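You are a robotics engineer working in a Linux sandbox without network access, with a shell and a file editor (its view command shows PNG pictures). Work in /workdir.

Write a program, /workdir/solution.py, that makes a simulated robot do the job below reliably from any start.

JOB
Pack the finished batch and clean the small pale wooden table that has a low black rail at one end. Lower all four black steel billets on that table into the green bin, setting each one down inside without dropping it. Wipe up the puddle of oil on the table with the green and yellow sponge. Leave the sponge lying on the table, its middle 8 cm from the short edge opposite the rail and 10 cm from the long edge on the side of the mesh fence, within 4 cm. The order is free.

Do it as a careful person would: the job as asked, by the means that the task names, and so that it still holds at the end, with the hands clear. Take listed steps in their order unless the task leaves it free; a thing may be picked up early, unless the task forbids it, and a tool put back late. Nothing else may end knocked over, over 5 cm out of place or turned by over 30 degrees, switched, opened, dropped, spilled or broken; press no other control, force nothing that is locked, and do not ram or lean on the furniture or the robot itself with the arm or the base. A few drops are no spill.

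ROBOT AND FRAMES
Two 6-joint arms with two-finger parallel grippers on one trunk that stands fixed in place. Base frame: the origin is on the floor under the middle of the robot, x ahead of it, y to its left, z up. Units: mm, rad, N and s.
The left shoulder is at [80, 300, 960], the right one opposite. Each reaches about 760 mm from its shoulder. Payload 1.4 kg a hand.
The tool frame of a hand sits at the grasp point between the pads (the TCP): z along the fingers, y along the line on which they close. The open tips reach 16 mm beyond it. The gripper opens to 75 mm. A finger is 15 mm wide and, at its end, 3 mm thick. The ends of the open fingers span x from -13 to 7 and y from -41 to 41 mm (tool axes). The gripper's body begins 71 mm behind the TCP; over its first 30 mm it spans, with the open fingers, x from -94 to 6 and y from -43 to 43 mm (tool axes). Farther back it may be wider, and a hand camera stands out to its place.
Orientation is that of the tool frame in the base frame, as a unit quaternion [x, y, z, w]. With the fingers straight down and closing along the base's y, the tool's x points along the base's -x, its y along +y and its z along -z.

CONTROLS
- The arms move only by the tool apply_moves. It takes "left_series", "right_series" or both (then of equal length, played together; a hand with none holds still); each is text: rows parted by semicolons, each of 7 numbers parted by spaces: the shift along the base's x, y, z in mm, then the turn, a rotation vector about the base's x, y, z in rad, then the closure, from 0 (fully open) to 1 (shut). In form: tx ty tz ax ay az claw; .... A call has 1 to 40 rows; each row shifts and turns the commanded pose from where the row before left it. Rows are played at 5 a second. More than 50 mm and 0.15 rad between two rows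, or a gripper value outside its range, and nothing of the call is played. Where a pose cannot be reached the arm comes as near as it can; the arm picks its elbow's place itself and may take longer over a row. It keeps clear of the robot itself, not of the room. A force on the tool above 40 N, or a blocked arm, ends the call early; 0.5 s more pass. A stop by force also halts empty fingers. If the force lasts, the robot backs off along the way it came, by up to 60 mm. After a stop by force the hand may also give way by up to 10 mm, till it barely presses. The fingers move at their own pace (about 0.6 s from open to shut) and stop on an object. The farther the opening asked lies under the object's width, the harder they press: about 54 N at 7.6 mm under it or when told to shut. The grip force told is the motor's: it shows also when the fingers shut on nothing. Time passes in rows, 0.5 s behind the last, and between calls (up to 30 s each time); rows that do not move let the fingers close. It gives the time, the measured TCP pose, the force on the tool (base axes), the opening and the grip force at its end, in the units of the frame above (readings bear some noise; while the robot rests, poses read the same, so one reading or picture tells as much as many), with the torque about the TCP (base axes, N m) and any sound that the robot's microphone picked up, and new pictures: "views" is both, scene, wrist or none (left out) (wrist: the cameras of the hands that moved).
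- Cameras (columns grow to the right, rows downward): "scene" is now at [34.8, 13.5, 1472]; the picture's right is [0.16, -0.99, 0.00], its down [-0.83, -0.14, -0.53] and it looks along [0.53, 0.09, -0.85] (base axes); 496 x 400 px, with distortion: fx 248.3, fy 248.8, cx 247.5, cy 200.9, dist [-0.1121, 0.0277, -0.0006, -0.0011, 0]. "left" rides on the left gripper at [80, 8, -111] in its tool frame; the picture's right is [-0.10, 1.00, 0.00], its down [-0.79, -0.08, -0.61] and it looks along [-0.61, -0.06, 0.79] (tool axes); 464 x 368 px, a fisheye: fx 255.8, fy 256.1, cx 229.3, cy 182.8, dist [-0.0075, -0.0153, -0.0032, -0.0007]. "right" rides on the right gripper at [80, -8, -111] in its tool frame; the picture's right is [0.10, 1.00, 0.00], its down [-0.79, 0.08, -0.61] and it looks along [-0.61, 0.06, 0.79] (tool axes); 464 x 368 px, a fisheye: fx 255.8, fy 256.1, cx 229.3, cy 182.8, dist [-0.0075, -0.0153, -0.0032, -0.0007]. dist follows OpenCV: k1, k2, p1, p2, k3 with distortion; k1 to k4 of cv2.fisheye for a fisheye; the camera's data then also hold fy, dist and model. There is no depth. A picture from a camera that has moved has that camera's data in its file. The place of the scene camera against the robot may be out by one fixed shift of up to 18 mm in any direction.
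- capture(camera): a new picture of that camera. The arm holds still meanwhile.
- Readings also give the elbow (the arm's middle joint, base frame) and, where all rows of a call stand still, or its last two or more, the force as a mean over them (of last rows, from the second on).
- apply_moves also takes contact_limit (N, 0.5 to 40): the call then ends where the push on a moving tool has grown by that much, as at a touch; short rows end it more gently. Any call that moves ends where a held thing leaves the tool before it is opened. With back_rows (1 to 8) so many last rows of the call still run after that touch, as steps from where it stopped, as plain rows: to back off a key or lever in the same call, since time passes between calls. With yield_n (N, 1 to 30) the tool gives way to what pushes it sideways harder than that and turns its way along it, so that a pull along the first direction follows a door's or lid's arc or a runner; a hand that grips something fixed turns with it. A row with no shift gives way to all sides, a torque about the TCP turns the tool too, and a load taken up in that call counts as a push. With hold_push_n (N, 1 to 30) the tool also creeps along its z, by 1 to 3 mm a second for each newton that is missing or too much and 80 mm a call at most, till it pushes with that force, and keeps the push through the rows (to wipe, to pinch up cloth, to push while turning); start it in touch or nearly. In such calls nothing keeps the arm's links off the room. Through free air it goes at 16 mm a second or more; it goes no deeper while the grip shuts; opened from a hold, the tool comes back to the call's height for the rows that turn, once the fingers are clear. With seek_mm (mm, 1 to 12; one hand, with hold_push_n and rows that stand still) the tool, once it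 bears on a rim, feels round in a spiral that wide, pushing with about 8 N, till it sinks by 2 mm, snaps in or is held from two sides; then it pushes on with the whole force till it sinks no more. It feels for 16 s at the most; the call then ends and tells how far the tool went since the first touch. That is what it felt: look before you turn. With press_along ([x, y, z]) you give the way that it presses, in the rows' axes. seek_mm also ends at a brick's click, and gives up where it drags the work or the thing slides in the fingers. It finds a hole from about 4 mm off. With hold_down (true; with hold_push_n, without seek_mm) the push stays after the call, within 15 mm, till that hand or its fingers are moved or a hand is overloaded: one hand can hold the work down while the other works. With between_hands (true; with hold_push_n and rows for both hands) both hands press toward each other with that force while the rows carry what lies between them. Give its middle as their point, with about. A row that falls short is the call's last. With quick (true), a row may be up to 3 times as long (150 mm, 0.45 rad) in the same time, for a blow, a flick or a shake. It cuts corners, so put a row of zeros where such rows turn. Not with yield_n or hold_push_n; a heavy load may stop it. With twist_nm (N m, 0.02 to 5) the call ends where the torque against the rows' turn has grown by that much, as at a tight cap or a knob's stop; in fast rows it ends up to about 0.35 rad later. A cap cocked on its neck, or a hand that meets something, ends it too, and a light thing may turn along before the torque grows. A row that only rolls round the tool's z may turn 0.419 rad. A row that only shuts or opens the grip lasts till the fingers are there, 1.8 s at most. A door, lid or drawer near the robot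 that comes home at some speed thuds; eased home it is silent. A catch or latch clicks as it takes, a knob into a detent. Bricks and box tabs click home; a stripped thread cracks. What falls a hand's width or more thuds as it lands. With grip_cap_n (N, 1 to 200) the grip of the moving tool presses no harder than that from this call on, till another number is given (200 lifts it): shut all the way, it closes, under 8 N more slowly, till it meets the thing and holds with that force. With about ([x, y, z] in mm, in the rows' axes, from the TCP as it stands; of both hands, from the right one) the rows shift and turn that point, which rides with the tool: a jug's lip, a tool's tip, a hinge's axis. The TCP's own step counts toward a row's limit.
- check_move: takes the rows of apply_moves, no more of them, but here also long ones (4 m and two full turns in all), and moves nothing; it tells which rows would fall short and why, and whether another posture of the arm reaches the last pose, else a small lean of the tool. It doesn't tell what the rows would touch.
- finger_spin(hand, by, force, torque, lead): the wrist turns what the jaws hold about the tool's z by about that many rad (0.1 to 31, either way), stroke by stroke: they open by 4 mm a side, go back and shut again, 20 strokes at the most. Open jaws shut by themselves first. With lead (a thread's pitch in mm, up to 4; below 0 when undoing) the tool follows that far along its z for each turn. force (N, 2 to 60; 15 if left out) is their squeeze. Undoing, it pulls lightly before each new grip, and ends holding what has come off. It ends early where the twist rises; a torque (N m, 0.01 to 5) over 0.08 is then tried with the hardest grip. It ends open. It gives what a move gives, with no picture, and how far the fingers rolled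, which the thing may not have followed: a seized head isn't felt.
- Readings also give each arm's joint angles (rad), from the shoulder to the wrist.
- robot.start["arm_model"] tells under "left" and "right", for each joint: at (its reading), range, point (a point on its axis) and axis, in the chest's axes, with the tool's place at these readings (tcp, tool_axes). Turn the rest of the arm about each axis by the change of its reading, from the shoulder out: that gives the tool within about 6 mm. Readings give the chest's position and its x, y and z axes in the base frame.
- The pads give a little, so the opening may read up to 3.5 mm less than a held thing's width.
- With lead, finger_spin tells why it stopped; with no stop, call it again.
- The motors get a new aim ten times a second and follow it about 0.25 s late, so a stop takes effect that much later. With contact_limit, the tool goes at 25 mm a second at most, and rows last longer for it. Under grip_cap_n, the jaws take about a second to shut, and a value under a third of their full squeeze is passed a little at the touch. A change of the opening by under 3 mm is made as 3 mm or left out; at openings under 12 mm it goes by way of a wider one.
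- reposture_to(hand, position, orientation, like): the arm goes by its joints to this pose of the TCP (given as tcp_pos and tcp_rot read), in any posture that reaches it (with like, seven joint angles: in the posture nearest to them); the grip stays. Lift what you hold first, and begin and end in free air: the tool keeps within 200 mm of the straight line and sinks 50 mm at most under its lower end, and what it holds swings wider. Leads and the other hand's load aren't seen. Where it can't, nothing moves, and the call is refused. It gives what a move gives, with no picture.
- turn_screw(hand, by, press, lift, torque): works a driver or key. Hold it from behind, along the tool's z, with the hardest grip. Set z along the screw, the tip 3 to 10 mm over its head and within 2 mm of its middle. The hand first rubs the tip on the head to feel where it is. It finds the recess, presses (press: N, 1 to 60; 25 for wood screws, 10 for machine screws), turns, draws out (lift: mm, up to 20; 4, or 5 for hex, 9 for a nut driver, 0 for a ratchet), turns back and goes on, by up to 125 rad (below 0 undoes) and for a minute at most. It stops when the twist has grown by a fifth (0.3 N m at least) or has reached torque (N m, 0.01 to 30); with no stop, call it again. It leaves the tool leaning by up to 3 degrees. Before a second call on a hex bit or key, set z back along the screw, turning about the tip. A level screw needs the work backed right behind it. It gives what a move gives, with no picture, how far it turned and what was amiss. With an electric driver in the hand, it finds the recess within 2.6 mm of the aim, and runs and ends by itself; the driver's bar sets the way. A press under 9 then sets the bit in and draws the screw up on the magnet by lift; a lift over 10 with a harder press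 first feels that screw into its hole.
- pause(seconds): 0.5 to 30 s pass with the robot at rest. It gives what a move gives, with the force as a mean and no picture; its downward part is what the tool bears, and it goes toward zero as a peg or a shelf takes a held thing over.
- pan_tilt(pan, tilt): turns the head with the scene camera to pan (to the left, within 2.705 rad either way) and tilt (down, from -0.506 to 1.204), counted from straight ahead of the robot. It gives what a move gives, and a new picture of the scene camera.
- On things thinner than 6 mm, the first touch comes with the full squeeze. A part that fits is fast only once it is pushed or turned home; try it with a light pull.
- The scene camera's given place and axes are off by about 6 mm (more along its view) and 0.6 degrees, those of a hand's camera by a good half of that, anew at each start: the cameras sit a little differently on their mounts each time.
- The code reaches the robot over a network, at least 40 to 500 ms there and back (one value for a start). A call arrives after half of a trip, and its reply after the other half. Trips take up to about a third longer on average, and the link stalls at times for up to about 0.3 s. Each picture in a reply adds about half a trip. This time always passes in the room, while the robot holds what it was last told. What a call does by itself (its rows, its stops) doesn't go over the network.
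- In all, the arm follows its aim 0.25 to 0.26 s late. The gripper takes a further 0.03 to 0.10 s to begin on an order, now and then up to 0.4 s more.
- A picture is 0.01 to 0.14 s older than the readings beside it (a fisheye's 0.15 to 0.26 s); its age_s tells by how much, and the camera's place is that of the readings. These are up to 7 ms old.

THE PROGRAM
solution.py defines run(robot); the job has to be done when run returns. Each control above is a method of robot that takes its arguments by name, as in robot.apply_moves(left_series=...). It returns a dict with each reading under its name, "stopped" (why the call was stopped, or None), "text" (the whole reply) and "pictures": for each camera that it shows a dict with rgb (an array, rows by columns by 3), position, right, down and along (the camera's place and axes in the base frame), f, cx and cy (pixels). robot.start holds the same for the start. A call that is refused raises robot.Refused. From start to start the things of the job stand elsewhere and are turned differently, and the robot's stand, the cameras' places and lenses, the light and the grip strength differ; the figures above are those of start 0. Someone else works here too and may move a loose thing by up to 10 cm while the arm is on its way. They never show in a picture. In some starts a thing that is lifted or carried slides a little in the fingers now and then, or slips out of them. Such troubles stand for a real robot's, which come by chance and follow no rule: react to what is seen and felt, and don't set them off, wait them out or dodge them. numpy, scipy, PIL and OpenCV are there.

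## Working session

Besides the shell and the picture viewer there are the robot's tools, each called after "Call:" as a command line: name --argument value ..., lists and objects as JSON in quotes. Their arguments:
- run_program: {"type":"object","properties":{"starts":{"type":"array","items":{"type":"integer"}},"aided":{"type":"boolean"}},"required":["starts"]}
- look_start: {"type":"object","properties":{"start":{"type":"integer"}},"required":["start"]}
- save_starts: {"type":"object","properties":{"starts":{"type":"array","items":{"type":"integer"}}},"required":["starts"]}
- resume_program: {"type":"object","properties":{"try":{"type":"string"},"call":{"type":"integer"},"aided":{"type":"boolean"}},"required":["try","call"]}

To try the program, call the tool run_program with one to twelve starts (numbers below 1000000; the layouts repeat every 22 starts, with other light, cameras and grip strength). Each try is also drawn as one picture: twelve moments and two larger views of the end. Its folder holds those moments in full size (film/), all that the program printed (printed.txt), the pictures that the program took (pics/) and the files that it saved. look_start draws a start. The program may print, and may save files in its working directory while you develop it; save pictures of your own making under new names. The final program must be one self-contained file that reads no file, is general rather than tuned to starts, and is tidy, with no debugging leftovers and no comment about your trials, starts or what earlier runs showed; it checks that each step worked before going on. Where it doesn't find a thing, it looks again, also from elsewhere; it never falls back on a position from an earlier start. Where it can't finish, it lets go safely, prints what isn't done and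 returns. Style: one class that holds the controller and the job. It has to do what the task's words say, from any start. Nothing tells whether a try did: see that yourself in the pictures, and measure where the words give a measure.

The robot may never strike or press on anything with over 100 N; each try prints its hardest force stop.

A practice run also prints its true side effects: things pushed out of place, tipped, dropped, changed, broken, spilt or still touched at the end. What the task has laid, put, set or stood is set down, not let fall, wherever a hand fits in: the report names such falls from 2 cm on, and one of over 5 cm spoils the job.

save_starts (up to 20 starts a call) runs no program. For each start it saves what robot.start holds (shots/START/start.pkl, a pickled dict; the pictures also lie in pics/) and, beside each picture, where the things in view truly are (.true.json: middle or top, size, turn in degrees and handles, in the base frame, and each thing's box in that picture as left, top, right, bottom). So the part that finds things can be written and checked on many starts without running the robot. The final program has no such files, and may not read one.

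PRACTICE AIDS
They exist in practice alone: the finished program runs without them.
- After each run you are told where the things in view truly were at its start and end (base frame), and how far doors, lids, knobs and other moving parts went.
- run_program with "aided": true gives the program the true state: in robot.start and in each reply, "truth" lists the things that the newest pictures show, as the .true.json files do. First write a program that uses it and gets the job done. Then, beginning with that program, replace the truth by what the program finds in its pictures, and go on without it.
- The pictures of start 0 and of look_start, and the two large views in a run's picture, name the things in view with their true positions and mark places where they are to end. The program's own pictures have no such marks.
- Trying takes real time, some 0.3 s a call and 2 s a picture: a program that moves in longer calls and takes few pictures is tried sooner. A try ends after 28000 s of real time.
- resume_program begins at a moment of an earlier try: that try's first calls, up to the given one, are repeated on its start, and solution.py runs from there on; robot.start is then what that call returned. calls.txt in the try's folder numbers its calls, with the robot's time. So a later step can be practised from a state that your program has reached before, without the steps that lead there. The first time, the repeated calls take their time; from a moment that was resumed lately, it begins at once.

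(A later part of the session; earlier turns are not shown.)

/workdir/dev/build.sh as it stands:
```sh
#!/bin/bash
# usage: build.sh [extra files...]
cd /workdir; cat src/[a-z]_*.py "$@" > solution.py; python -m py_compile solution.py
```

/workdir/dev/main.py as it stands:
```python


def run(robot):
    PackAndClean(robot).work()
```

```bash
cd /workdir; for s in 120 113 153 33; do echo == $s; grep -n "PLAN\|raised\|??\|!!\|SURVEY\|LETGO" runs/031_start$s/notes.txt | cut -c1-200; done
```

```text
== 120
15:PLAN left [ 77.3 145. ] [16.   0.   0.2] stage (array([ 77.3, 145. ]), 45) 2.4s
35:LETGO inbin [-212.7 -121.6   21.7] [15.8  0.8 44.8] tip 67.4 fbase 20.6 body 21.4 motor 44.6 wrist 74.4 stalk 99.5 cam 100.0 | bin [288.6 267. ] -0.3
41:PLAN left [ 77.4 146.2] [28.  -0.  45.3] stage None 1.6s
68:LETGO inbin [47.6 23.7 24. ] [27.9 15.8 -0.5] tip 20.8 fbase 18.4 body 17.2 motor 28.4 wrist 29.5 stalk 35.1 cam 10.9 | bin [289.1 265.8] -1.0
74:PLAN left [76.  67.7] [12.   0.  -0.2] stage (array([111. ,  67.7]), -1) 2.9s
95:LETGO inbin [-176.2 -198.6   24.4] [11.6  0.  -0.6] tip 100.0 fbase 82.5 body 80.5 motor 90.9 wrist 75.9 stalk 100.0 cam 100.0 | bin [287.9 266.3] -0.2
101:PLAN left [111.1  69.2] [20.   0.  -0.8] stage None 1.4s
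127:LETGO inbin [ 51.  -26.4  24.4] [ 19.  -16.    0.6] tip 18.0 fbase 9.3 body 14.8 motor 28.1 wrist 40.3 stalk 49.5 cam 25.2 | bin [286.5 265.5] -0.1
133:PLAN left [ 62.7 329.3] [ 4.   0.  -0.4] stage None 1.2s
150:   ?? check 209 left hand would fall short: row 5 (row 5: joint 4 at its end (1 is at the shoulder); short by 18.0 mm and 0.07 rad; no clear posture reaches the last pose from here; it d
153:   ?? check 214 left hand would fall short: row 2 (row 2: joint 4 at its end (1 is at the shoulder); short by 4.0 mm and 0.035 rad; no clear posture reaches the last pose from here; it d
154:   ?? check 215 left hand would fall short: row 4 (row 4: joint 4 at its end (1 is at the shoulder); short by 3.0 mm and 0.035 rad; no clear posture reaches the last pose from here; it d
155:   ?? check 216 left hand would fall short: row 3 (row 3: joint 4 at its end (1 is at the shoulder); short by 9.0 mm and 0.035 rad; no clear posture reaches the last pose from here; it d
167:LETGO inbin [-53.9  24.4  29.1] [ 4.  15.8  0.1] tip 20.4 fbase 21.1 body 20.6 motor 30.2 wrist 55.0 stalk 9.6 cam 11.2 | bin [286.1 264.6] -0.4
173:PLAN left [ 72.2 221.5] [8.  0.  0.6] stage None 1.0s
179:  !! pick raised: RuntimeError('the billet is no longer where it was')
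180:  !! pack_billet raised: RuntimeError('the billet is no longer where it was')
183:SURVEY 251 oil 489 tab76/99 bin95/85 spo27/97 bil18/95 bil12/99 bil14/99 bil5/99 
187:PLAN left [ 92.7 294. ] [24.   0.  -0.8] stage (array([ 92.7, 294. ]), -90) 4.6s
208:LETGO inbin [-197.4   29.6   22.2] [ 23.9  -0.5 -90.1] tip 60.1 fbase 39.6 body 38.4 motor 50.7 wrist 50.6 stalk 66.3 cam 61.5 | bin [286.9 264.3] -0.3
214:PLAN left [ 92.9 296. ] [  4.    0.  -90.5] stage None 1.0s
240:LETGO inbin [-51.  -24.8  28.2] [  3.7 -15.8   0.4] tip 19.8 fbase 20.5 body 20.1 motor 30.1 wrist 54.2 stalk 8.8 cam 8.3 | bin [285.5 263.9] -0.4
281:LETGO inbin [-206.5 -172.8   22.8] [41.1 -0.2 89.4] tip 87.7 fbase 65.7 body 66.5 motor 100.0 wrist 100.0 stalk 100.0 cam 100.0 | bin [286.4 268. ] 0.0
287:SURVEY 394 oil 0 tab76/99 bin95/87 bil12/99 bil12/99 bil5/95 bil5/99 spo30/96 
== 113
15:PLAN left [ 77.2 144.5] [12.   0.   0.2] stage (array([ 77.2, 144.5]), -45) 2.3s
34:LETGO inbin [-212.  -124.5   22.1] [ 12.   -0.1 -45.4] tip 66.1 fbase 44.2 body 43.1 motor 52.1 wrist 69.7 stalk 94.0 cam 100.0 | bin [288.8 266.2] -0.0
40:PLAN left [ 78.6 141.4] [ 28.    0.  -44.9] stage None 1.6s
66:LETGO inbin [47.9 24.9 24.5] [28.2 16.2 -0.4] tip 19.5 fbase 17.5 body 17.1 motor 28.7 wrist 28.9 stalk 34.8 cam 10.8 | bin [288.  264.8] -0.7
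72:PLAN left [76.1 68.5] [12.   0.  -0.7] stage (array([111.1,  68.5]), 0) 3.1s
91:LETGO inbin [-177.  -199.1   21.9] [11.5  0.1 -0. ] tip 100.0 fbase 82.6 body 80.8 motor 91.5 wrist 76.6 stalk 100.0 cam 100.0 | bin [288.1 266.8] -0.2
97:PLAN left [110.8  67.9] [20.   0.  -0.3] stage None 1.3s
124:LETGO inbin [ 51.5 -26.6  25.3] [ 19.4 -12.    0.3] tip 18.4 fbase 11.3 body 12.2 motor 34.1 wrist 46.5 stalk 46.9 cam 25.4 | bin [287.4 265.9] -0.4
130:PLAN left [ 62.5 329.6] [ 4.   0.  -0.3] stage None 1.2s
139:  !! pick raised: RuntimeError('the billet is no longer where it was')
140:  !! pack_billet raised: RuntimeError('the billet is no longer where it was')
143:SURVEY 196 oil 487 tab87/99 bin107/87 spo31/97 bil14/91 bil21/99 bil16/99 bil16/99 
147:PLAN left [ 72.1 220.7] [8.  0.  0.2] stage None 1.2s
176:LETGO inbin [-50.6  23.2  28.5] [ 8.1 15.9 -0.3] tip 21.3 fbase 21.8 body 21.4 motor 28.5 wrist 52.8 stalk 5.2 cam 15.8 | bin [286.3 264.7] -0.3
182:PLAN left [100.7 321.1] [24.   0.   0.1] stage (array([ 65.7, 286.1]), 45) 4.2s
200:LETGO inbin [-227.    23.3   22.8] [23.6  1.  44.6] tip 83.4 fbase 36.6 body 37.0 motor 70.2 wrist 81.8 stalk 100.0 cam 100.0 | bin [288.5 265.3] 0.1
206:PLAN left [ 64.  288.4] [   4.     0.  -135.7] stage None 1.0s
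233:LETGO inbin [-50.4 -24.4  28.9] [  3.9 -15.9   0.9] tip 20.2 fbase 20.9 body 20.5 motor 29.1 wrist 54.7 stalk 9.1 cam 8.4 | bin [285.5 265.3] -0.1
273:LETGO inbin [-207.  -171.5   23.4] [40.6 -0.4 90. ] tip 86.2 fbase 63.0 body 63.8 motor 100.0 wrist 100.0 stalk 100.0 cam 100.0 | bin [287.2 267.6] 0.1
279:SURVEY 384 oil 0 tab87/99 bin105/92 bil14/99 bil15/99 bil6/99 bil6/99 spo34/98 
== 153
15:PLAN left [ 72.6 220.9] [44.  0. -0.] stage None 1.5s
40:LETGO inbin [ 53.1 -25.3  28. ] [ 38.9 -15.8  -0.2] tip 19.4 fbase 15.0 body 14.6 motor 30.0 wrist 17.5 stalk 27.8 cam 7.6 | bin [288.  264.4] -0.2
46:PLAN left [ 77.6 144.5] [44.   0.   0.3] stage None 1.3s
74:LETGO inbin [49.  28.2 22. ] [43.6 16.1  0.1] tip 16.4 fbase 11.0 body 10.6 motor 30.6 wrist 18.0 stalk 19.8 cam 1.5 | bin [287.9 265.3] -0.2
80:PLAN left [ 61.8 328.2] [16.   0.  -0.1] stage None 1.1s
107:LETGO inbin [-51.6 -24.6  28.3] [ 15.8 -11.7   0.1] tip 20.7 fbase 15.0 body 14.6 motor 32.9 wrist 53.3 stalk 3.3 cam 30.6 | bin [286.8 264.9] -0.4
113:PLAN left [74.7 68.9] [40.   0.  -0.3] stage (array([ 74.7, 103.9]), 0) 3.7s
131:LETGO inbin [-215.6 -162.8   19.8] [39.5 -0.2 -0.6] tip 87.7 fbase 65.4 body 66.2 motor 100.0 wrist 100.0 stalk 100.0 cam 100.0 | bin [287.5 266.3] 0.2
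137:PLAN left [ 76.5 102.3] [20.   0.  -0.1] stage None 0.9s
167:LETGO inbin [-52.7  22.4  25.8] [19.8  7.9 -0.1] tip 23.5 fbase 12.5 body 12.1 motor 24.9 wrist 51.8 stalk 1.1 cam 38.3 | bin [287.1 264.9] -0.4
208:LETGO inbin [-205.5 -175.5   22.1] [44.7  0.2 89.9] tip 90.1 fbase 75.0 body 75.7 motor 100.0 wrist 100.0 stalk 100.0 cam 100.0 | bin [286.8 269.2] -0.4
214:SURVEY 298 oil 0 tab82/99 bin98/90 bil14/99 bil13/99 bil4/99 bil4/99 spo36/89 
== 33
15:PLAN left [ 77.3 144.9] [16.   0.   0.2] stage (array([ 77.3, 144.9]), 45) 2.4s
34:LETGO inbin [-211.1 -121.6   26.5] [16.   0.6 44.9] tip 65.9 fbase 19.5 body 20.3 motor 43.6 wrist 78.2 stalk 98.4 cam 100.0 | bin [288.8 266.5] -0.6
40:PLAN left [ 76. 147.] [32.   0.  43.9] stage None 1.6s
67:LETGO inbin [ 48.2 -20.8  30.7] [ 27.3 -15.6  -0.2] tip 23.8 fbase 18.2 body 15.1 motor 27.7 wrist 37.4 stalk 36.8 cam 12.4 | bin [288.6 265.3] -0.7
73:PLAN left [77.2 68.4] [20.   0.  -0.4] stage (array([112.2,  68.4]), -1) 2.9s
92:LETGO inbin [-176.2 -199.1   23.9] [19.9  0.2 -0.5] tip 100.0 fbase 82.8 body 80.9 motor 91.5 wrist 76.5 stalk 100.0 cam 100.0 | bin [288.1 267. ] -0.1
98:PLAN left [112.8  67.9] [32.   0.  -0.6] stage None 1.3s
125:LETGO inbin [49.4 29.2 24.1] [31.6 12.2  0.1] tip 15.9 fbase 8.9 body 8.5 motor 32.3 wrist 29.0 stalk 32.3 cam 9.3 | bin [287.2 265.7] -0.3
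131:PLAN left [ 62.3 329.5] [ 4.   0.  -0.3] stage None 1.2s
157:LETGO inbin [-52.7 -25.7  30.6] [  3.7 -15.7   0.1] tip 19.1 fbase 19.5 body 19.1 motor 31.9 wrist 56.9 stalk 11.3 cam 9.6 | bin [286.5 265.8] -0.2
163:PLAN left [ 71.9 220.9] [8. 0. 0.] stage None 1.0s
191:LETGO inbin [-52.   25.7  30.1] [ 7.8 11.9  0.2] tip 19.6 fbase 14.7 body 14.4 motor 37.3 wrist 60.4 stalk 9.3 cam 16.7 | bin [287.2 264.9] -0.6
208:   !! call 288 stopped: stopped in row 2 (right hand): the held thing left the tool; the commanded pose is now the measured one
234:LETGO inbin [-206.6 -172.1   23.7] [40.9 -0.2 89.6] tip 86.9 fbase 64.4 body 65.2 motor 100.0 wrist 100.0 stalk 100.0 cam 100.0 | bin [287.2 268.7] -0.1
240:SURVEY 333 oil 0 tab74/99 bin95/88 bil12/97 bil12/99 bil5/99 bil5/96 spo29/97 
```

```bash
cd /workdir && sed -n 196,240p runs/031_start33/notes.txt | cut -c1-230
```

```text
>> use_sponge
>> pick
269 go l [ 94.6 534.7 200.2] [ 0.   0.  -0.2] off [ 1.8 -2.2  7.1] [-0.1 -1.2  0.5] F [3.9 0.2 0.6] op 45.0 el 1.78 t 387.0
271 go r [ 70. 174. 205.] [ 5.7  0.  -0. ] off [0.  0.2 2. ] [ 0.1 -0.1  0. ] F [-3.9 -4.8 -2.5] op 74.9 el 1.33 t 391.3
273 look r [ 71.5 175.  207.2] [ 6.3  0.3 -0.3] d [1.4 0.8 0.2] [ 0.2 -0.5 -0.3] sd [1.  1.5 0.6] tab143/99 bin101/75 spo62/96 bil14/99 bil7/40 bil1/99 0.6s
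275 go r [215.7  69.6 123.5] [40.   0.  89.9] off [ 1.3 -0.1  0.8] [-0.1 -0.3 -0.4] F [ 0.3 -0.1  1.7] op 74.9 el 1.62 t 400.4
277 look r [211.7  64.7 125.8] [39.3 -0.6 89.5] d [-5.3 -4.8  1.5] [-0.6 -0.2 -0. ] sd [1.1 0.7 0.5] tab76/88 bin189/97 spo72/94 0.2s
279 go r [217.   68.6 121.8] [40.   0.  89.7] off [-1.4  0.6 -1. ] [-0.   0.3  0.3] F [-4.3 -0.4  0.7] op 74.9 el 1.58 t 404.6
281 go r [217.   68.6  58.5] [40.   0.  89.7] off [ 0.9 -0.5  1.4] [ 0.1  0.1 -0.2] F [0.1 0.  1.6] op 74.9 el 1.66 t 408.0
283 look r [215.3  70.7  58.6] [39.9  0.3 89.6] d [-2.6  2.6 -1.4] [-0.1  0.2  0. ] sd [0.9 0.2 0.4] tab97/96 bin95/97 spo77/97 0.2s
285 go r [217.3  70.9  23.5] [40.   0.  89.8] off [-1.  -1.5 -1.1] [-0.2  0.2  0.3] F [-1.8 -0.4  2.5] op 74.9 el 1.67 t 412.4
287 look r [215.7  70.2  22.4] [39.7  0.1 90.3] d [-0.1  0.8  0.8] [-0.  -0.2  0.2] sd [0.8 0.3 0.4] tab89/99 bin38/95 spo42/97 0.1s
   !! call 288 stopped: stopped in row 2 (right hand): the held thing left the tool; the commanded pose is now the measured one
291 go r [216.4  72.6  69.1] [40.6 -0.2 90.5] off [ 2.3 -0.3  2. ] [-0.1  0.1  0. ] F [-0.4  0.6 -2.1] op 37.7 el 1.63 t 420.3
293 look r [219.   71.2  70.5] [40.5  0.  90.3] d [ 0.3 -1.1 -0.5] [-0.1  0.1 -0.2] sd [1.2 0.4 0.6] tab78/93 bin68/98 0.2s
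      load [218.9  75.8  45.9] [ 0.   0.1 90.3] pad [ 1.4  0.  20.6] true-model [ 0.1  1.7 -0.1] tilt None
>> rub
295 go r [332.3  43.   69.6] [40.6  0.  -0. ] off [2.9 0.6 4.5] [-0.8  0.   0.2] F [-4.3 -2.3  0.8] op 37.7 el 1.50 t 428.1
297 look r [335.7  41.8  73.8] [40.5 -1.1  0.6] d [ 0.6 -1.9 -0.3] [-0.2  0.1  0.4] sd [1.4 1.1 1.1] tab33/99 bin91/98 0.1s
      load [340.4  41.4  49.2] [-1.1  0.1  0.6] pad [ 1.4  0.  20.6] true-model [ 0.6 -2.  -1.4] tilt None
299 go r [332.3  43.   69.8] [40.6  0.  -0. ] off [1.5 0.6 1.5] [-0.4  0.   0.1] F [ 3.1  0.4 -1. ] op 37.7 el 1.51 t 432.1
301 go r [332.3  43.   29.6] [40.6  0.  -0. ] off [-0.4 -0.7  0.7] [-0.   0.1 -0.2] F [1.1 0.4 1.8] op 37.7 el 1.55 t 435.0
303 go r [332.3  43.   24.6] [40.6  0.  -0. ] off [-2.9  0.4 -3.1] [0.  0.1 0.2] F [ 0.2 -0.4  6.5] op 38.0 el 1.56 t 437.4
305 go r [332.3  43.   24.6] [40.6  0.  -0. ] off [ 2.3  6.1 -3. ] [ 1.3 -0.4  0.1] F [3.3 1.3 2.4] op 37.7 el 1.54 t 445.6
307 go r [332.3  43.   24.6] [40.6  0.  -0. ] off [-0.1  0.7 -2.2] [ 0.  -0.2 -0.2] F [5.3 0.7 1.1] op 37.7 el 1.55 t 453.6
309 go r [332.3  43.   24.6] [40.6  0.  -0. ] off [-3.1 -2.2 -1.5] [-0.1  0.5 -0. ] F [5.  2.  1.4] op 37.7 el 1.56 t 461.9
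311 go r [329.1  40.8  68.1] [40.1 -0.1 -0. ] off [ 1.5 -0.8  2.9] [-0.6 -0.4 -0.3] F [-0.9  0.  -1.8] op 37.7 el 1.53 t 464.9
313 look r [330.6  40.5  71.2] [40.4 -0.5 -0.3] d [ 0.2  0.6 -0.2] [ 0.2 -0.   0.1] sd [1.4 1.  1. ] tab33/99 bin91/95 0.1s
      load [335.2  40.3  46.5] [-0.5  0.2 -0.3] pad [ 1.4  0.  20.6] true-model [ 0.7 -1.8 -0.8] tilt None
>> lay_down
SET table [ 80. 100.   0.] [ 0.   0.  89.4]
315 go r [80.  95.3 69.6] [40.6  0.  89.4] off [ 2.3 -3.3  4.9] [ 0.3  0.1 -0.4] F [ 2.5  0.4 -2.5] op 37.7 el 2.30 t 472.2
317 look r [81.9 90.6 78.3] [40.9  0.3 88.1] d [-0.3 -1.4  3.9] [ 0.   0.1 -0.9] sd [1.4 1.4 1.6] tab30/99 bin56/94 0.1s
      load [82.  95.4 53.7] [ 0.3 -0.3 88.1] pad [ 1.4  0.  20.6] true-model [1.  3.3 0. ] tilt None
319 go r [80.  95.3 74.3] [40.6  0.  89.4] off [0.1 1.2 2.8] [ 0.3 -0.2  0.4] F [-1.6 -1.2  1.8] op 37.7 el 2.29 t 476.3
321 go r [80.  95.3 32.6] [40.6  0.  89.4] off [ 0.4 -0.6  0.1] [ 0.   0.1 -0. ] F [ 0.  -0.4  1.9] op 37.7 el 2.33 t 479.3
323 go r [80.  95.3 21.6] [40.6  0.  89.4] off [-0.   1.5  2.7] [0.1 0.  0.2] F [-1.7 -0.6  4.6] op 37.7 el 2.33 t 481.8
325 go r [79.9 96.7 24.3] [40.7  0.  89.6] off [ 0.4  0.2 -0.6] [ 0.1 -0.2 -0. ] F [-1.5 -1.4  5. ] op 37.7 el 2.33 t 484.2
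LETGO inbin [-206.6 -172.1   23.7] [40.9 -0.2 89.6] tip 86.9 fbase 64.4 body 65.2 motor 100.0 wrist 100.0 stalk 100.0 cam 100.0 | bin [287.2 268.7] -0.1
328 go r [79.4 96.5 67.2] [40.7  0.1 89.5] off [ 1.3 -0.1 -0.8] [-0.  -0.5 -0.1] F [ 0.1 -0.9 -2.5] op 74.9 el 2.31 t 489.1
330 look r [79.9 96.2 66.3] [40.6 -0.4 89.7] d [-0.8 -0.2 -0.1] [-0.2 -0.   0.2] sd [0.6 1.1 0.4] tab68/99 bin44/97 spo94/98 0.2s
  truth let(338,300,20|1,0) bin(286,266,62|0,0) let(338,236,20|-1,0) let(234,300,20|0,0) let(233,233,20|0,0) nge(79,104,16|None,None) 
  model bin(286,268,0|0) bil(347,237,4|0) bil(340,299,4|0) bil(234,233,4|0) bil(236,298,4|0) spo(78,103,0|89)
332 go r [  92.  -185.3  200.2] [ 0.   0.  -0.2] off [-0.3  1.3 -0.6] [0.2 0.2 0.3] F [-4.4  2.3 -0.6] op 74.9 el 1.73 t 498.0
SURVEY 333 oil 0 tab74/99 bin95/88 bil12/97 bil12/99 bil5/99 bil5/96 spo29/97 
```

```bash
cd /workdir && dev/build.sh dev/main.py && cp solution.py dev/bak/solution_032.py && awk 'length>110' solution.py; grep -n "truth\|pickle\|open(" solution.py; wc -l solution.py
```

```text
1387 solution.py
```

Call:
run_program --starts '[200,201,202,203,204,205,206,207,208,209,210,211]'

```text
start 200: the program ran to its end; ended at 358 s after 305 calls; force stops 0; side effects: none; picture: runs/032_start200/film.png
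truly, at the start (base frame, mm): ground steel billet middle [319.0, -117.0, 736.0], turned 90.0 degrees; pass bin middle [530.0, 80.0, 782.0], turned 90.0 degrees; ground steel billet middle [321.0, -41.0, 736.0], turned 90.0 degrees; ground steel billet middle [316.0, 36.0, 736.0], turned 90.0 degrees; ground steel billet middle [306.0, 143.0, 736.0], turned 90.0 degrees; sponge middle [460.0, -110.0, 736.0]; billet table top [455.0, -12.0, 720.0], turned 90.0 degrees; short T-handle hex key middle [631.0, -458.0, 902.0], turned 125.0 degrees; bent T-handle hex key middle [687.0, -460.0, 872.0], turned 110.0 degrees; crumpled white rag middle [608.0, -525.0, 1040.0], its own corners [[645.0, -573.0, 1012.0], [654.0, -511.0, 1016.0], [584.0, -498.0, 1012.0], [573.0, -541.0, 1018.0]], 43% lying open; spare clamp jaw middle [581.0, -472.0, 1141.0], turned 88.0 degrees; long T-handle hex key middle [759.0, -453.0, 827.0], turned 102.0 degrees; spare clamp jaw middle [611.0, -515.0, 1156.0], turned 98.0 degrees; spare clamp jaw middle [592.0, -560.0, 1152.0], turned 125.0 degrees
truly, at the end (base frame, mm): ground steel billet middle [581.0, 47.0, 740.0], turned 90.0 degrees; pass bin middle [530.0, 80.0, 782.0], turned 90.0 degrees; ground steel billet middle [587.0, 116.0, 740.0], turned 90.0 degrees; ground steel billet middle [477.0, 48.0, 740.0], turned 90.0 degrees; ground steel billet middle [477.0, 112.0, 740.0], turned 90.0 degrees; sponge middle [321.0, -85.0, 736.0]; billet table top [455.0, -12.0, 720.0], turned 90.0 degrees; short T-handle hex key middle [631.0, -458.0, 902.0], turned 125.0 degrees; crumpled white rag middle [608.0, -525.0, 1040.0], its own corners [[645.0, -573.0, 1012.0], [654.0, -511.0, 1016.0], [584.0, -498.0, 1012.0], [573.0, -541.0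, 1018.0]], 43% lying open; spare clamp jaw middle [581.0, -472.0, 1141.0], turned 88.0 degrees; bent T-handle hex key middle [687.0, -460.0, 872.0], turned 110.0 degrees; spare clamp jaw middle [611.0, -515.0, 1156.0], turned 98.0 degrees; spare clamp jaw middle [592.0, -560.0, 1152.0], turned 125.0 degrees

start 201: the program ran to its end; ended at 449 s after 377 calls; force stops 0; side effects: none; picture: runs/032_start201/film.png
truly, at the start (base frame, mm): ground steel billet middle [319.0, -117.0, 736.0], turned 90.0 degrees; pass bin middle [530.0, 80.0, 782.0], turned 90.0 degrees; ground steel billet middle [321.0, -41.0, 736.0], turned 90.0 degrees; ground steel billet middle [316.0, 36.0, 736.0], turned 90.0 degrees; ground steel billet middle [306.0, 143.0, 736.0], turned 90.0 degrees; sponge middle [460.0, -110.0, 736.0]; billet table top [455.0, -12.0, 720.0], turned 90.0 degrees; short T-handle hex key middle [631.0, -458.0, 902.0], turned 125.0 degrees; bent T-handle hex key middle [687.0, -460.0, 872.0], turned 110.0 degrees; crumpled white rag middle [608.0, -525.0, 1040.0], its own corners [[645.0, -573.0, 1012.0], [654.0, -511.0, 1016.0], [584.0, -498.0, 1012.0], [573.0, -541.0, 1018.0]], 43% lying open; spare clamp jaw middle [581.0, -472.0, 1141.0], turned 88.0 degrees; long T-handle hex key middle [759.0, -453.0, 827.0], turned 102.0 degrees; spare clamp jaw middle [611.0, -515.0, 1156.0], turned 98.0 degrees; spare clamp jaw middle [592.0, -560.0, 1152.0], turned 125.0 degrees
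truly, at the end (base frame, mm): ground steel billet middle [474.0, 48.0, 740.0], turned 90.0 degrees; pass bin middle [529.0, 80.0, 782.0], turned 90.0 degrees; ground steel billet middle [586.0, 112.0, 740.0], turned -90.0 degrees; ground steel billet middle [585.0, 47.0, 740.0], turned 91.0 degrees; ground steel billet middle [473.0, 110.0, 740.0], turned 90.0 degrees; sponge middle [322.0, -82.0, 736.0]; billet table top [455.0, -12.0, 720.0], turned 90.0 degrees; short T-handle hex key middle [631.0, -458.0, 902.0], turned 125.0 degrees; crumpled white rag middle [608.0, -525.0, 1040.0], its own corners [[645.0, -573.0, 1012.0], [654.0, -511.0, 1016.0], [584.0, -498.0, 1012.0], [573.0, -541.0, 1018.0]], 43% lying open; spare clamp jaw middle [581.0, -472.0, 1141.0], turned 88.0 degrees; bent T-handle hex key middle [687.0, -460.0, 872.0], turned 110.0 degrees; spare clamp jaw middle [611.0, -515.0, 1156.0], turned 98.0 degrees; spare clamp jaw middle [592.0, -560.0, 1152.0], turned 125.0 degrees

start 202: the program ran to its end; ended at 377 s after 292 calls; force stops 0; side effects: none; picture: runs/032_start202/film.png
truly, at the start (base frame, mm): ground steel billet middle [319.0, -117.0, 736.0], turned 90.0 degrees; pass bin middle [530.0, 80.0, 782.0], turned 90.0 degrees; ground steel billet middle [321.0, -41.0, 736.0], turned 90.0 degrees; ground steel billet middle [316.0, 36.0, 736.0], turned 90.0 degrees; ground steel billet middle [306.0, 143.0, 736.0], turned 90.0 degrees; sponge middle [460.0, -110.0, 736.0]; billet table top [455.0, -12.0, 720.0], turned 90.0 degrees; short T-handle hex key middle [631.0, -458.0, 902.0], turned 125.0 degrees; bent T-handle hex key middle [687.0, -460.0, 872.0], turned 110.0 degrees; crumpled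 white rag middle [608.0, -525.0, 1040.0], its own corners [[645.0, -573.0, 1012.0], [654.0, -511.0, 1016.0], [584.0, -498.0, 1012.0], [573.0, -541.0, 1018.0]], 43% lying open; spare clamp jaw middle [581.0, -472.0, 1141.0], turned 88.0 degrees; long T-handle hex key middle [759.0, -453.0, 827.0], turned 102.0 degrees; spare clamp jaw middle [611.0, -515.0, 1156.0], turned 98.0 degrees; spare clamp jaw middle [592.0, -560.0, 1152.0], turned 125.0 degrees
truly, at the end (base frame, mm): ground steel billet middle [583.0, 50.0, 740.0], turned 90.0 degrees; pass bin middle [530.0, 80.0, 782.0], turned 90.0 degrees; ground steel billet middle [583.0, 113.0, 740.0], turned 90.0 degrees; ground steel billet middle [477.0, 113.0, 740.0], turned 90.0 degrees; ground steel billet middle [478.0, 46.0, 740.0], turned 90.0 degrees; sponge middle [324.0, -83.0, 736.0]; billet table top [455.0, -12.0, 720.0], turned 90.0 degrees; short T-handle hex key middle [631.0, -458.0, 902.0], turned 125.0 degrees; crumpled white rag middle [608.0, -525.0, 1040.0], its own corners [[645.0, -573.0, 1012.0], [654.0, -511.0, 1016.0], [584.0, -498.0, 1012.0], [573.0, -541.0, 1018.0]], 43% lying open; spare clamp jaw middle [581.0, -472.0, 1141.0], turned 88.0 degrees; bent T-handle hex key middle [687.0, -460.0, 872.0], turned 110.0 degrees; spare clamp jaw middle [611.0, -515.0, 1156.0], turned 98.0 degrees; spare clamp jaw middle [592.0, -560.0, 1152.0], turned 125.0 degrees
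Setback: the billet is no longer where it was.

start 203: the program ran to its end; ended at 475 s after 356 calls; force stops 0; side effects: none; picture: runs/032_start203/film.png
truly, at the start (base frame, mm): ground steel billet middle [319.0, -117.0, 736.0], turned 90.0 degrees; pass bin middle [530.0, 80.0, 782.0], turned 90.0 degrees; ground steel billet middle [321.0, -41.0, 736.0], turned 90.0 degrees; ground steel billet middle [316.0, 36.0, 736.0], turned 90.0 degrees; ground steel billet middle [306.0, 143.0, 736.0], turned 90.0 degrees; sponge middle [460.0, -110.0, 736.0]; billet table top [455.0, -12.0, 720.0], turned 90.0 degrees; short T-handle hex key middle [631.0, -458.0, 902.0], turned 125.0 degrees; bent T-handle hex key middle [687.0, -460.0, 872.0], turned 110.0 degrees; crumpled white rag middle [608.0, -525.0, 1040.0], its own corners [[645.0, -573.0, 1012.0], [654.0, -511.0, 1016.0], [584.0, -498.0, 1012.0], [573.0, -541.0, 1018.0]], 43% lying open; spare clamp jaw middle [581.0, -472.0, 1141.0], turned 88.0 degrees; long T-handle hex key middle [759.0, -453.0, 827.0], turned 102.0 degrees; spare clamp jaw middle [611.0, -515.0, 1156.0], turned 98.0 degrees; spare clamp jaw middle [592.0, -560.0, 1152.0], turned 125.0 degrees
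truly, at the end (base frame, mm): ground steel billet middle [584.0, 45.0, 740.0], turned 90.0 degrees; pass bin middle [530.0, 80.0, 782.0], turned 90.0 degrees; ground steel billet middle [477.0, 113.0, 740.0], turned 89.0 degrees; ground steel billet middle [585.0, 116.0, 740.0], turned 90.0 degrees; ground steel billet middle [476.0, 48.0, 740.0], turned 89.0 degrees; sponge middle [327.0, -83.0, 736.0]; billet table top [455.0, -12.0, 720.0], turned 90.0 degrees; short T-handle hex key middle [631.0, -458.0, 902.0], turned 125.0 degrees; crumpled white rag middle [608.0, -525.0, 1040.0], its own corners [[645.0, -573.0, 1012.0], [654.0, -511.0, 1016.0], [584.0, -498.0, 1012.0], [573.0, -541.0, 1018.0]], 43% lying open; spare clamp jaw middle [581.0, -472.0, 1141.0], turned 88.0 degrees; bent T-handle hex key middle [687.0, -460.0, 872.0], turned 110.0 degrees; spare clamp jaw middle [611.0, -515.0, 1156.0], turned 98.0 degrees; spare clamp jaw middle [592.0, -560.0, 1152.0], turned 125.0 degrees
Setback: the billet is no longer where it was.

start 204: the program ran to its end; ended at 402 s after 336 calls; force stops 0; side effects: none; picture: runs/032_start204/film.png
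truly, at the start (base frame, mm): ground steel billet middle [319.0, -117.0, 736.0], turned 90.0 degrees; pass bin middle [530.0, 80.0, 782.0], turned 90.0 degrees; ground steel billet middle [321.0, -41.0, 736.0], turned 90.0 degrees; ground steel billet middle [316.0, 36.0, 736.0], turned 90.0 degrees; ground steel billet middle [306.0, 143.0, 736.0], turned 90.0 degrees; sponge middle [460.0, -110.0, 736.0]; billet table top [455.0, -12.0, 720.0], turned 90.0 degrees
truly, at the end (base frame, mm): ground steel billet middle [584.0, 114.0, 740.0], turned 89.0 degrees; pass bin middle [530.0, 80.0, 782.0], turned 90.0 degrees; ground steel billet middle [577.0, 51.0, 740.0], turned 88.0 degrees; ground steel billet middle [477.0, 48.0, 740.0], turned 90.0 degrees; ground steel billet middle [477.0, 113.0, 740.0], turned 90.0 degrees; sponge middle [323.0, -82.0, 736.0]; billet table top [455.0, -12.0, 720.0], turned 90.0 degrees; short T-handle hex key middle [631.0, -458.0, 902.0], turned 125.0 degrees; crumpled white rag middle [608.0, -525.0, 1040.0], its own corners [[645.0, -573.0, 1012.0], [654.0, -511.0, 1016.0], [584.0, -498.0, 1012.0], [573.0, -541.0, 1018.0]], 43% lying open; spare clamp jaw middle [581.0, -472.0, 1141.0], turned 88.0 degrees; bent T-handle hex key middle [687.0, -460.0, 872.0], turned 110.0 degrees; spare clamp jaw middle [611.0, -515.0, 1156.0], turned 98.0 degrees; spare clamp jaw middle [592.0, -560.0, 1152.0], turned 125.0 degrees

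start 205: the program ran to its end; ended at 491 s after 335 calls; force stops 0; side effects: none; picture: runs/032_start205/film.png
truly, at the start (base frame, mm): ground steel billet middle [319.0, -117.0, 736.0], turned 90.0 degrees; pass bin middle [530.0, 80.0, 782.0], turned 90.0 degrees; ground steel billet middle [321.0, -41.0, 736.0], turned 90.0 degrees; ground steel billet middle [316.0, 36.0, 736.0], turned 90.0 degrees; ground steel billet middle [306.0, 143.0, 736.0], turned 90.0 degrees; sponge middle [460.0, -110.0, 736.0]; billet table top [455.0, -12.0, 720.0], turned 90.0 degrees; short T-handle hex key middle [631.0, -458.0, 902.0], turned 125.0 degrees; bent T-handle hex key middle [687.0, -460.0, 872.0], turned 110.0 degrees; crumpled white rag middle [608.0, -525.0, 1040.0], its own corners [[645.0, -573.0, 1012.0], [654.0, -511.0, 1016.0], [584.0, -498.0, 1012.0], [573.0, -541.0, 1018.0]], 43% lying open; spare clamp jaw middle [581.0, -472.0, 1141.0], turned 88.0 degrees; long T-handle hex key middle [759.0, -453.0, 827.0], turned 102.0 degrees; spare clamp jaw middle [611.0, -515.0, 1156.0], turned 98.0 degrees; spare clamp jaw middle [592.0, -560.0, 1152.0], turned 125.0 degrees
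truly, at the end (base frame, mm): ground steel billet middle [583.0, 46.0, 740.0], turned 90.0 degrees; pass bin middle [530.0, 80.0, 782.0], turned 90.0 degrees; ground steel billet middle [588.0, 115.0, 740.0], turned 90.0 degrees; ground steel billet middle [477.0, 48.0, 740.0], turned 90.0 degrees; ground steel billet middle [476.0, 114.0, 740.0], turned 90.0 degrees; sponge middle [324.0, -82.0, 736.0]; billet table top [455.0, -12.0, 720.0], turned 90.0 degrees; short T-handle hex key middle [631.0, -458.0, 902.0], turned 125.0 degrees; crumpled white rag middle [608.0, -525.0, 1040.0], its own corners [[645.0, -573.0, 1012.0], [654.0, -511.0, 1016.0], [584.0, -498.0, 1012.0], [573.0, -541.0, 1018.0]], 43% lying open; spare clamp jaw middle [581.0, -472.0, 1141.0], turned 88.0 degrees; bent T-handle hex key middle [687.0, -460.0, 872.0], turned 110.0 degrees; spare clamp jaw middle [611.0, -515.0, 1156.0], turned 98.0 degrees; spare clamp jaw middle [592.0, -560.0, 1152.0], turned 125.0 degrees; long T-handle hex key middle [759.0, -453.0, 827.0], turned 102.0 degrees

start 206: the program ran to its end; ended at 452 s after 332 calls; force stops 0; side effects: none; picture: runs/032_start206/film.png
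truly, at the start (base frame, mm): ground steel billet middle [319.0, -117.0, 736.0], turned 90.0 degrees; pass bin middle [530.0, 80.0, 782.0], turned 90.0 degrees; ground steel billet middle [321.0, -41.0, 736.0], turned 90.0 degrees; ground steel billet middle [316.0, 36.0, 736.0], turned 90.0 degrees; ground steel billet middle [306.0, 143.0, 736.0], turned 90.0 degrees; sponge middle [460.0, -110.0, 736.0]; billet table top [455.0, -12.0, 720.0], turned 90.0 degrees; short T-handle hex key middle [631.0, -458.0, 902.0], turned 125.0 degrees; bent T-handle hex key middle [687.0, -460.0, 872.0], turned 110.0 degrees; crumpled white rag middle [608.0, -525.0, 1040.0], its own corners [[645.0, -573.0, 1012.0], [654.0, -511.0, 1016.0], [584.0, -498.0, 1012.0], [573.0, -541.0, 1018.0]], 43% lying open; spare clamp jaw middle [581.0, -472.0, 1141.0], turned 88.0 degrees; long T-handle hex key middle [759.0, -453.0, 827.0], turned 102.0 degrees; spare clamp jaw middle [611.0, -515.0, 1156.0], turned 98.0 degrees; spare clamp jaw middle [592.0, -560.0, 1152.0], turned 125.0 degrees
truly, at the end (base frame, mm): ground steel billet middle [582.0, 113.0, 740.0], turned 90.0 degrees; pass bin middle [530.0, 80.0, 782.0], turned 90.0 degrees; ground steel billet middle [582.0, 50.0, 740.0], turned 90.0 degrees; ground steel billet middle [479.0, 112.0, 740.0], turned 89.0 degrees; ground steel billet middle [479.0, 48.0, 740.0], turned 90.0 degrees; sponge middle [323.0, -82.0, 736.0]; billet table top [455.0, -12.0, 720.0], turned 90.0 degrees; short T-handle hex key middle [631.0, -458.0, 902.0], turned 125.0 degrees; crumpled white rag middle [608.0, -525.0, 1040.0], its own corners [[645.0, -573.0, 1012.0], [654.0, -511.0, 1016.0], [584.0, -498.0, 1012.0], [573.0, -541.0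, 1018.0]], 43% lying open; spare clamp jaw middle [581.0, -472.0, 1141.0], turned 88.0 degrees; bent T-handle hex key middle [687.0, -460.0, 872.0], turned 110.0 degrees; spare clamp jaw middle [611.0, -515.0, 1156.0], turned 98.0 degrees; spare clamp jaw middle [592.0, -560.0, 1152.0], turned 125.0 degrees

start 207: the program ran to its end; ended at 506 s after 333 calls; force stops 0; side effects: none; picture: runs/032_start207/film.png
truly, at the start (base frame, mm): ground steel billet middle [319.0, -117.0, 736.0], turned 90.0 degrees; pass bin middle [530.0, 80.0, 782.0], turned 90.0 degrees; ground steel billet middle [321.0, -41.0, 736.0], turned 90.0 degrees; ground steel billet middle [316.0, 36.0, 736.0], turned 90.0 degrees; ground steel billet middle [306.0, 143.0, 736.0], turned 90.0 degrees; sponge middle [460.0, -110.0, 736.0]; billet table top [455.0, -12.0, 720.0], turned 90.0 degrees; short T-handle hex key middle [631.0, -458.0, 902.0], turned 125.0 degrees; bent T-handle hex key middle [687.0, -460.0, 872.0], turned 110.0 degrees; crumpled white rag middle [608.0, -525.0, 1040.0], its own corners [[645.0, -573.0, 1012.0], [654.0, -511.0, 1016.0], [584.0, -498.0, 1012.0], [573.0, -541.0, 1018.0]], 43% lying open; spare clamp jaw middle [581.0, -472.0, 1141.0], turned 88.0 degrees; spare clamp jaw middle [611.0, -515.0, 1156.0], turned 98.0 degrees; long T-handle hex key middle [759.0, -453.0, 827.0], turned 102.0 degrees; spare clamp jaw middle [592.0, -560.0, 1152.0], turned 125.0 degrees
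truly, at the end (base frame, mm): ground steel billet middle [582.0, 46.0, 740.0], turned 90.0 degrees; pass bin middle [530.0, 80.0, 782.0], turned 90.0 degrees; ground steel billet middle [584.0, 114.0, 740.0], turned 90.0 degrees; ground steel billet middle [478.0, 46.0, 740.0], turned 90.0 degrees; ground steel billet middle [475.0, 114.0, 740.0], turned 91.0 degrees; sponge middle [323.0, -82.0, 736.0]; billet table top [455.0, -12.0, 720.0], turned 90.0 degrees; short T-handle hex key middle [631.0, -458.0, 902.0], turned 125.0 degrees; crumpled white rag middle [608.0, -525.0, 1040.0], its own corners [[645.0, -573.0, 1012.0], [654.0, -511.0, 1016.0], [584.0, -498.0, 1012.0], [573.0, -541.0, 1018.0]], 43% lying open; spare clamp jaw middle [581.0, -472.0, 1141.0], turned 88.0 degrees; bent T-handle hex key middle [687.0, -460.0, 872.0], turned 110.0 degrees; spare clamp jaw middle [611.0, -515.0, 1156.0], turned 98.0 degrees; spare clamp jaw middle [592.0, -560.0, 1152.0], turned 125.0 degrees

start 208: the program ran to its end; ended at 461 s after 342 calls; force stops 0; side effects: none; picture: runs/032_start208/film.png
truly, at the start (base frame, mm): ground steel billet middle [319.0, -117.0, 736.0], turned 90.0 degrees; pass bin middle [530.0, 80.0, 782.0], turned 90.0 degrees; ground steel billet middle [321.0, -41.0, 736.0], turned 90.0 degrees; ground steel billet middle [316.0, 36.0, 736.0], turned 90.0 degrees; ground steel billet middle [306.0, 143.0, 736.0], turned 90.0 degrees; sponge middle [460.0, -110.0, 736.0]; billet table top [455.0, -12.0, 720.0], turned 90.0 degrees
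truly, at the end (base frame, mm): ground steel billet middle [478.0, 47.0, 740.0], turned 90.0 degrees; pass bin middle [530.0, 80.0, 782.0], turned 90.0 degrees; ground steel billet middle [584.0, 50.0, 740.0], turned 90.0 degrees; ground steel billet middle [582.0, 114.0, 740.0], turned 90.0 degrees; ground steel billet middle [480.0, 110.0, 740.0], turned 91.0 degrees; sponge middle [324.0, -83.0, 736.0]; billet table top [455.0, -12.0, 720.0], turned 90.0 degrees; short T-handle hex key middle [631.0, -458.0, 902.0], turned 125.0 degrees; crumpled white rag middle [608.0, -525.0, 1040.0], its own corners [[645.0, -573.0, 1012.0], [654.0, -511.0, 1016.0], [584.0, -498.0, 1012.0], [573.0, -541.0, 1018.0]], 43% lying open; spare clamp jaw middle [581.0, -472.0, 1141.0], turned 88.0 degrees; bent T-handle hex key middle [687.0, -460.0, 872.0], turned 110.0 degrees; spare clamp jaw middle [611.0, -515.0, 1156.0], turned 98.0 degrees; spare clamp jaw middle [592.0, -560.0, 1152.0], turned 125.0 degrees

start 209: the program ran to its end; ended at 424 s after 296 calls; force stops 0; side effects: none; picture: runs/032_start209/film.png
truly, at the start (base frame, mm): ground steel billet middle [319.0, -117.0, 736.0], turned 90.0 degrees; pass bin middle [530.0, 80.0, 782.0], turned 90.0 degrees; ground steel billet middle [321.0, -41.0, 736.0], turned 90.0 degrees; ground steel billet middle [316.0, 36.0, 736.0], turned 90.0 degrees; ground steel billet middle [306.0, 143.0, 736.0], turned 90.0 degrees; sponge middle [460.0, -110.0, 736.0]; billet table top [455.0, -12.0, 720.0], turned 90.0 degrees; short T-handle hex key middle [631.0, -458.0, 902.0], turned 125.0 degrees; bent T-handle hex key middle [687.0, -460.0, 872.0], turned 110.0 degrees; crumpled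 white rag middle [608.0, -525.0, 1040.0], its own corners [[645.0, -573.0, 1012.0], [654.0, -511.0, 1016.0], [584.0, -498.0, 1012.0], [573.0, -541.0, 1018.0]], 43% lying open; spare clamp jaw middle [581.0, -472.0, 1141.0], turned 88.0 degrees; spare clamp jaw middle [611.0, -515.0, 1156.0], turned 98.0 degrees; long T-handle hex key middle [759.0, -453.0, 827.0], turned 102.0 degrees
truly, at the end (base frame, mm): ground steel billet middle [585.0, 114.0, 740.0], turned 91.0 degrees; pass bin middle [530.0, 80.0, 782.0], turned 90.0 degrees; ground steel billet middle [584.0, 50.0, 740.0], turned 90.0 degrees; ground steel billet middle [478.0, 113.0, 740.0], turned 90.0 degrees; ground steel billet middle [477.0, 46.0, 740.0], turned 90.0 degrees; sponge middle [324.0, -82.0, 736.0]; billet table top [455.0, -12.0, 720.0], turned 90.0 degrees; short T-handle hex key middle [631.0, -458.0, 902.0], turned 125.0 degrees; crumpled white rag middle [608.0, -525.0, 1040.0], its own corners [[645.0, -573.0, 1012.0], [654.0, -511.0, 1016.0], [584.0, -498.0, 1012.0], [573.0, -541.0, 1018.0]], 43% lying open; spare clamp jaw middle [581.0, -472.0, 1141.0], turned 88.0 degrees; bent T-handle hex key middle [687.0, -460.0, 872.0], turned 110.0 degrees; spare clamp jaw middle [611.0, -515.0, 1156.0], turned 98.0 degrees; spare clamp jaw middle [592.0, -560.0, 1152.0], turned 125.0 degrees

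start 210: the program ran to its end; ended at 396 s after 338 calls; force stops 0; side effects: none; picture: runs/032_start210/film.png
truly, at the start (base frame, mm): ground steel billet middle [319.0, -117.0, 736.0], turned 90.0 degrees; pass bin middle [530.0, 80.0, 782.0], turned 90.0 degrees; ground steel billet middle [321.0, -41.0, 736.0], turned 90.0 degrees; ground steel billet middle [316.0, 36.0, 736.0], turned 90.0 degrees; ground steel billet middle [306.0, 143.0, 736.0], turned 90.0 degrees; sponge middle [460.0, -110.0, 736.0]; billet table top [455.0, -12.0, 720.0], turned 90.0 degrees; short T-handle hex key middle [631.0, -458.0, 902.0], turned 125.0 degrees; bent T-handle hex key middle [687.0, -460.0, 872.0], turned 110.0 degrees; crumpled white rag middle [608.0, -525.0, 1040.0], its own corners [[645.0, -573.0, 1012.0], [654.0, -511.0, 1016.0], [584.0, -498.0, 1012.0], [573.0, -541.0, 1018.0]], 43% lying open; spare clamp jaw middle [581.0, -472.0, 1141.0], turned 88.0 degrees; long T-handle hex key middle [759.0, -453.0, 827.0], turned 102.0 degrees; spare clamp jaw middle [611.0, -515.0, 1156.0], turned 98.0 degrees; spare clamp jaw middle [592.0, -560.0, 1152.0], turned 125.0 degrees
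truly, at the end (base frame, mm): ground steel billet middle [584.0, 46.0, 740.0], turned 90.0 degrees; pass bin middle [530.0, 80.0, 782.0], turned 90.0 degrees; ground steel billet middle [586.0, 113.0, 740.0], turned 89.0 degrees; ground steel billet middle [477.0, 49.0, 740.0], turned 90.0 degrees; ground steel billet middle [476.0, 115.0, 740.0], turned 90.0 degrees; sponge middle [323.0, -82.0, 736.0]; billet table top [455.0, -12.0, 720.0], turned 90.0 degrees; short T-handle hex key middle [631.0, -458.0, 902.0], turned 125.0 degrees; crumpled white rag middle [608.0, -525.0, 1040.0], its own corners [[645.0, -573.0, 1012.0], [654.0, -511.0, 1016.0], [584.0, -498.0, 1012.0], [573.0, -541.0, 1018.0]], 43% lying open; spare clamp jaw middle [581.0, -472.0, 1141.0], turned 88.0 degrees; bent T-handle hex key middle [687.0, -460.0, 872.0], turned 110.0 degrees; spare clamp jaw middle [611.0, -515.0, 1156.0], turned 98.0 degrees; spare clamp jaw middle [592.0, -560.0, 1152.0], turned 125.0 degrees

start 211: the program ran to its end; ended at 459 s after 382 calls; force stops 0; side effects: none; picture: runs/032_start211/film.png
truly, at the start (base frame, mm): ground steel billet middle [319.0, -117.0, 736.0], turned 90.0 degrees; pass bin middle [530.0, 80.0, 782.0], turned 90.0 degrees; ground steel billet middle [321.0, -41.0, 736.0], turned 90.0 degrees; ground steel billet middle [316.0, 36.0, 736.0], turned 90.0 degrees; ground steel billet middle [306.0, 143.0, 736.0], turned 90.0 degrees; sponge middle [460.0, -110.0, 736.0]; billet table top [455.0, -12.0, 720.0], turned 90.0 degrees; short T-handle hex key middle [631.0, -458.0, 902.0], turned 125.0 degrees; bent T-handle hex key middle [687.0, -460.0, 872.0], turned 110.0 degrees; crumpled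 white rag middle [608.0, -525.0, 1040.0], its own corners [[645.0, -573.0, 1012.0], [654.0, -511.0, 1016.0], [584.0, -498.0, 1012.0], [573.0, -541.0, 1018.0]], 43% lying open; spare clamp jaw middle [581.0, -472.0, 1141.0], turned 88.0 degrees; long T-handle hex key middle [759.0, -453.0, 827.0], turned 102.0 degrees; spare clamp jaw middle [611.0, -515.0, 1156.0], turned 98.0 degrees; spare clamp jaw middle [592.0, -560.0, 1152.0], turned 125.0 degrees
truly, at the end (base frame, mm): ground steel billet middle [584.0, 46.0, 740.0], turned 91.0 degrees; pass bin middle [530.0, 80.0, 782.0], turned 90.0 degrees; ground steel billet middle [583.0, 115.0, 740.0], turned 90.0 degrees; ground steel billet middle [479.0, 110.0, 740.0], turned 91.0 degrees; ground steel billet middle [477.0, 47.0, 740.0], turned 90.0 degrees; sponge middle [324.0, -84.0, 736.0]; billet table top [455.0, -12.0, 720.0], turned 90.0 degrees; short T-handle hex key middle [631.0, -458.0, 902.0], turned 125.0 degrees; crumpled white rag middle [608.0, -525.0, 1040.0], its own corners [[645.0, -573.0, 1012.0], [654.0, -511.0, 1016.0], [584.0, -498.0, 1012.0], [573.0, -541.0, 1018.0]], 43% lying open; spare clamp jaw middle [581.0, -472.0, 1141.0], turned 88.0 degrees; bent T-handle hex key middle [687.0, -460.0, 872.0], turned 110.0 degrees; spare clamp jaw middle [611.0, -515.0, 1156.0], turned 98.0 degrees; spare clamp jaw middle [592.0, -560.0, 1152.0], turned 125.0 degrees; long T-handle hex key middle [759.0, -453.0, 827.0], turned 102.0 degrees
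Setback: the billet is no longer where it was.
```

```bash
cd /workdir && cat dev/oil3.py && python dev/oil3.py $(cd runs; ls -d 032_start2*)
```

```text
import sys,glob,json,cv2,numpy as np
sys.path.insert(0,'/workdir')
tiles=[]
for run in sys.argv[1:]:
    fs=sorted(glob.glob(f'/workdir/runs/{run}/pics/*scene.png'))
    row=[]
    for f in (fs[1] if len(fs)>2 else fs[0],fs[-1]):
        im=cv2.imread(f); row.append(cv2.resize(im[130:310,170:330],None,fx=2,fy=2,interpolation=cv2.INTER_CUBIC))
    t=np.hstack(row); cv2.putText(t,run,(5,18),0,.6,(0,0,255),2); tiles.append(t)
while len(tiles)%3: tiles.append(np.zeros_like(tiles[0]))
cv2.imwrite('/workdir/dev/m0.png',np.vstack([np.hstack(tiles[i:i+3]) for i in range(0,len(tiles),3)]))
```

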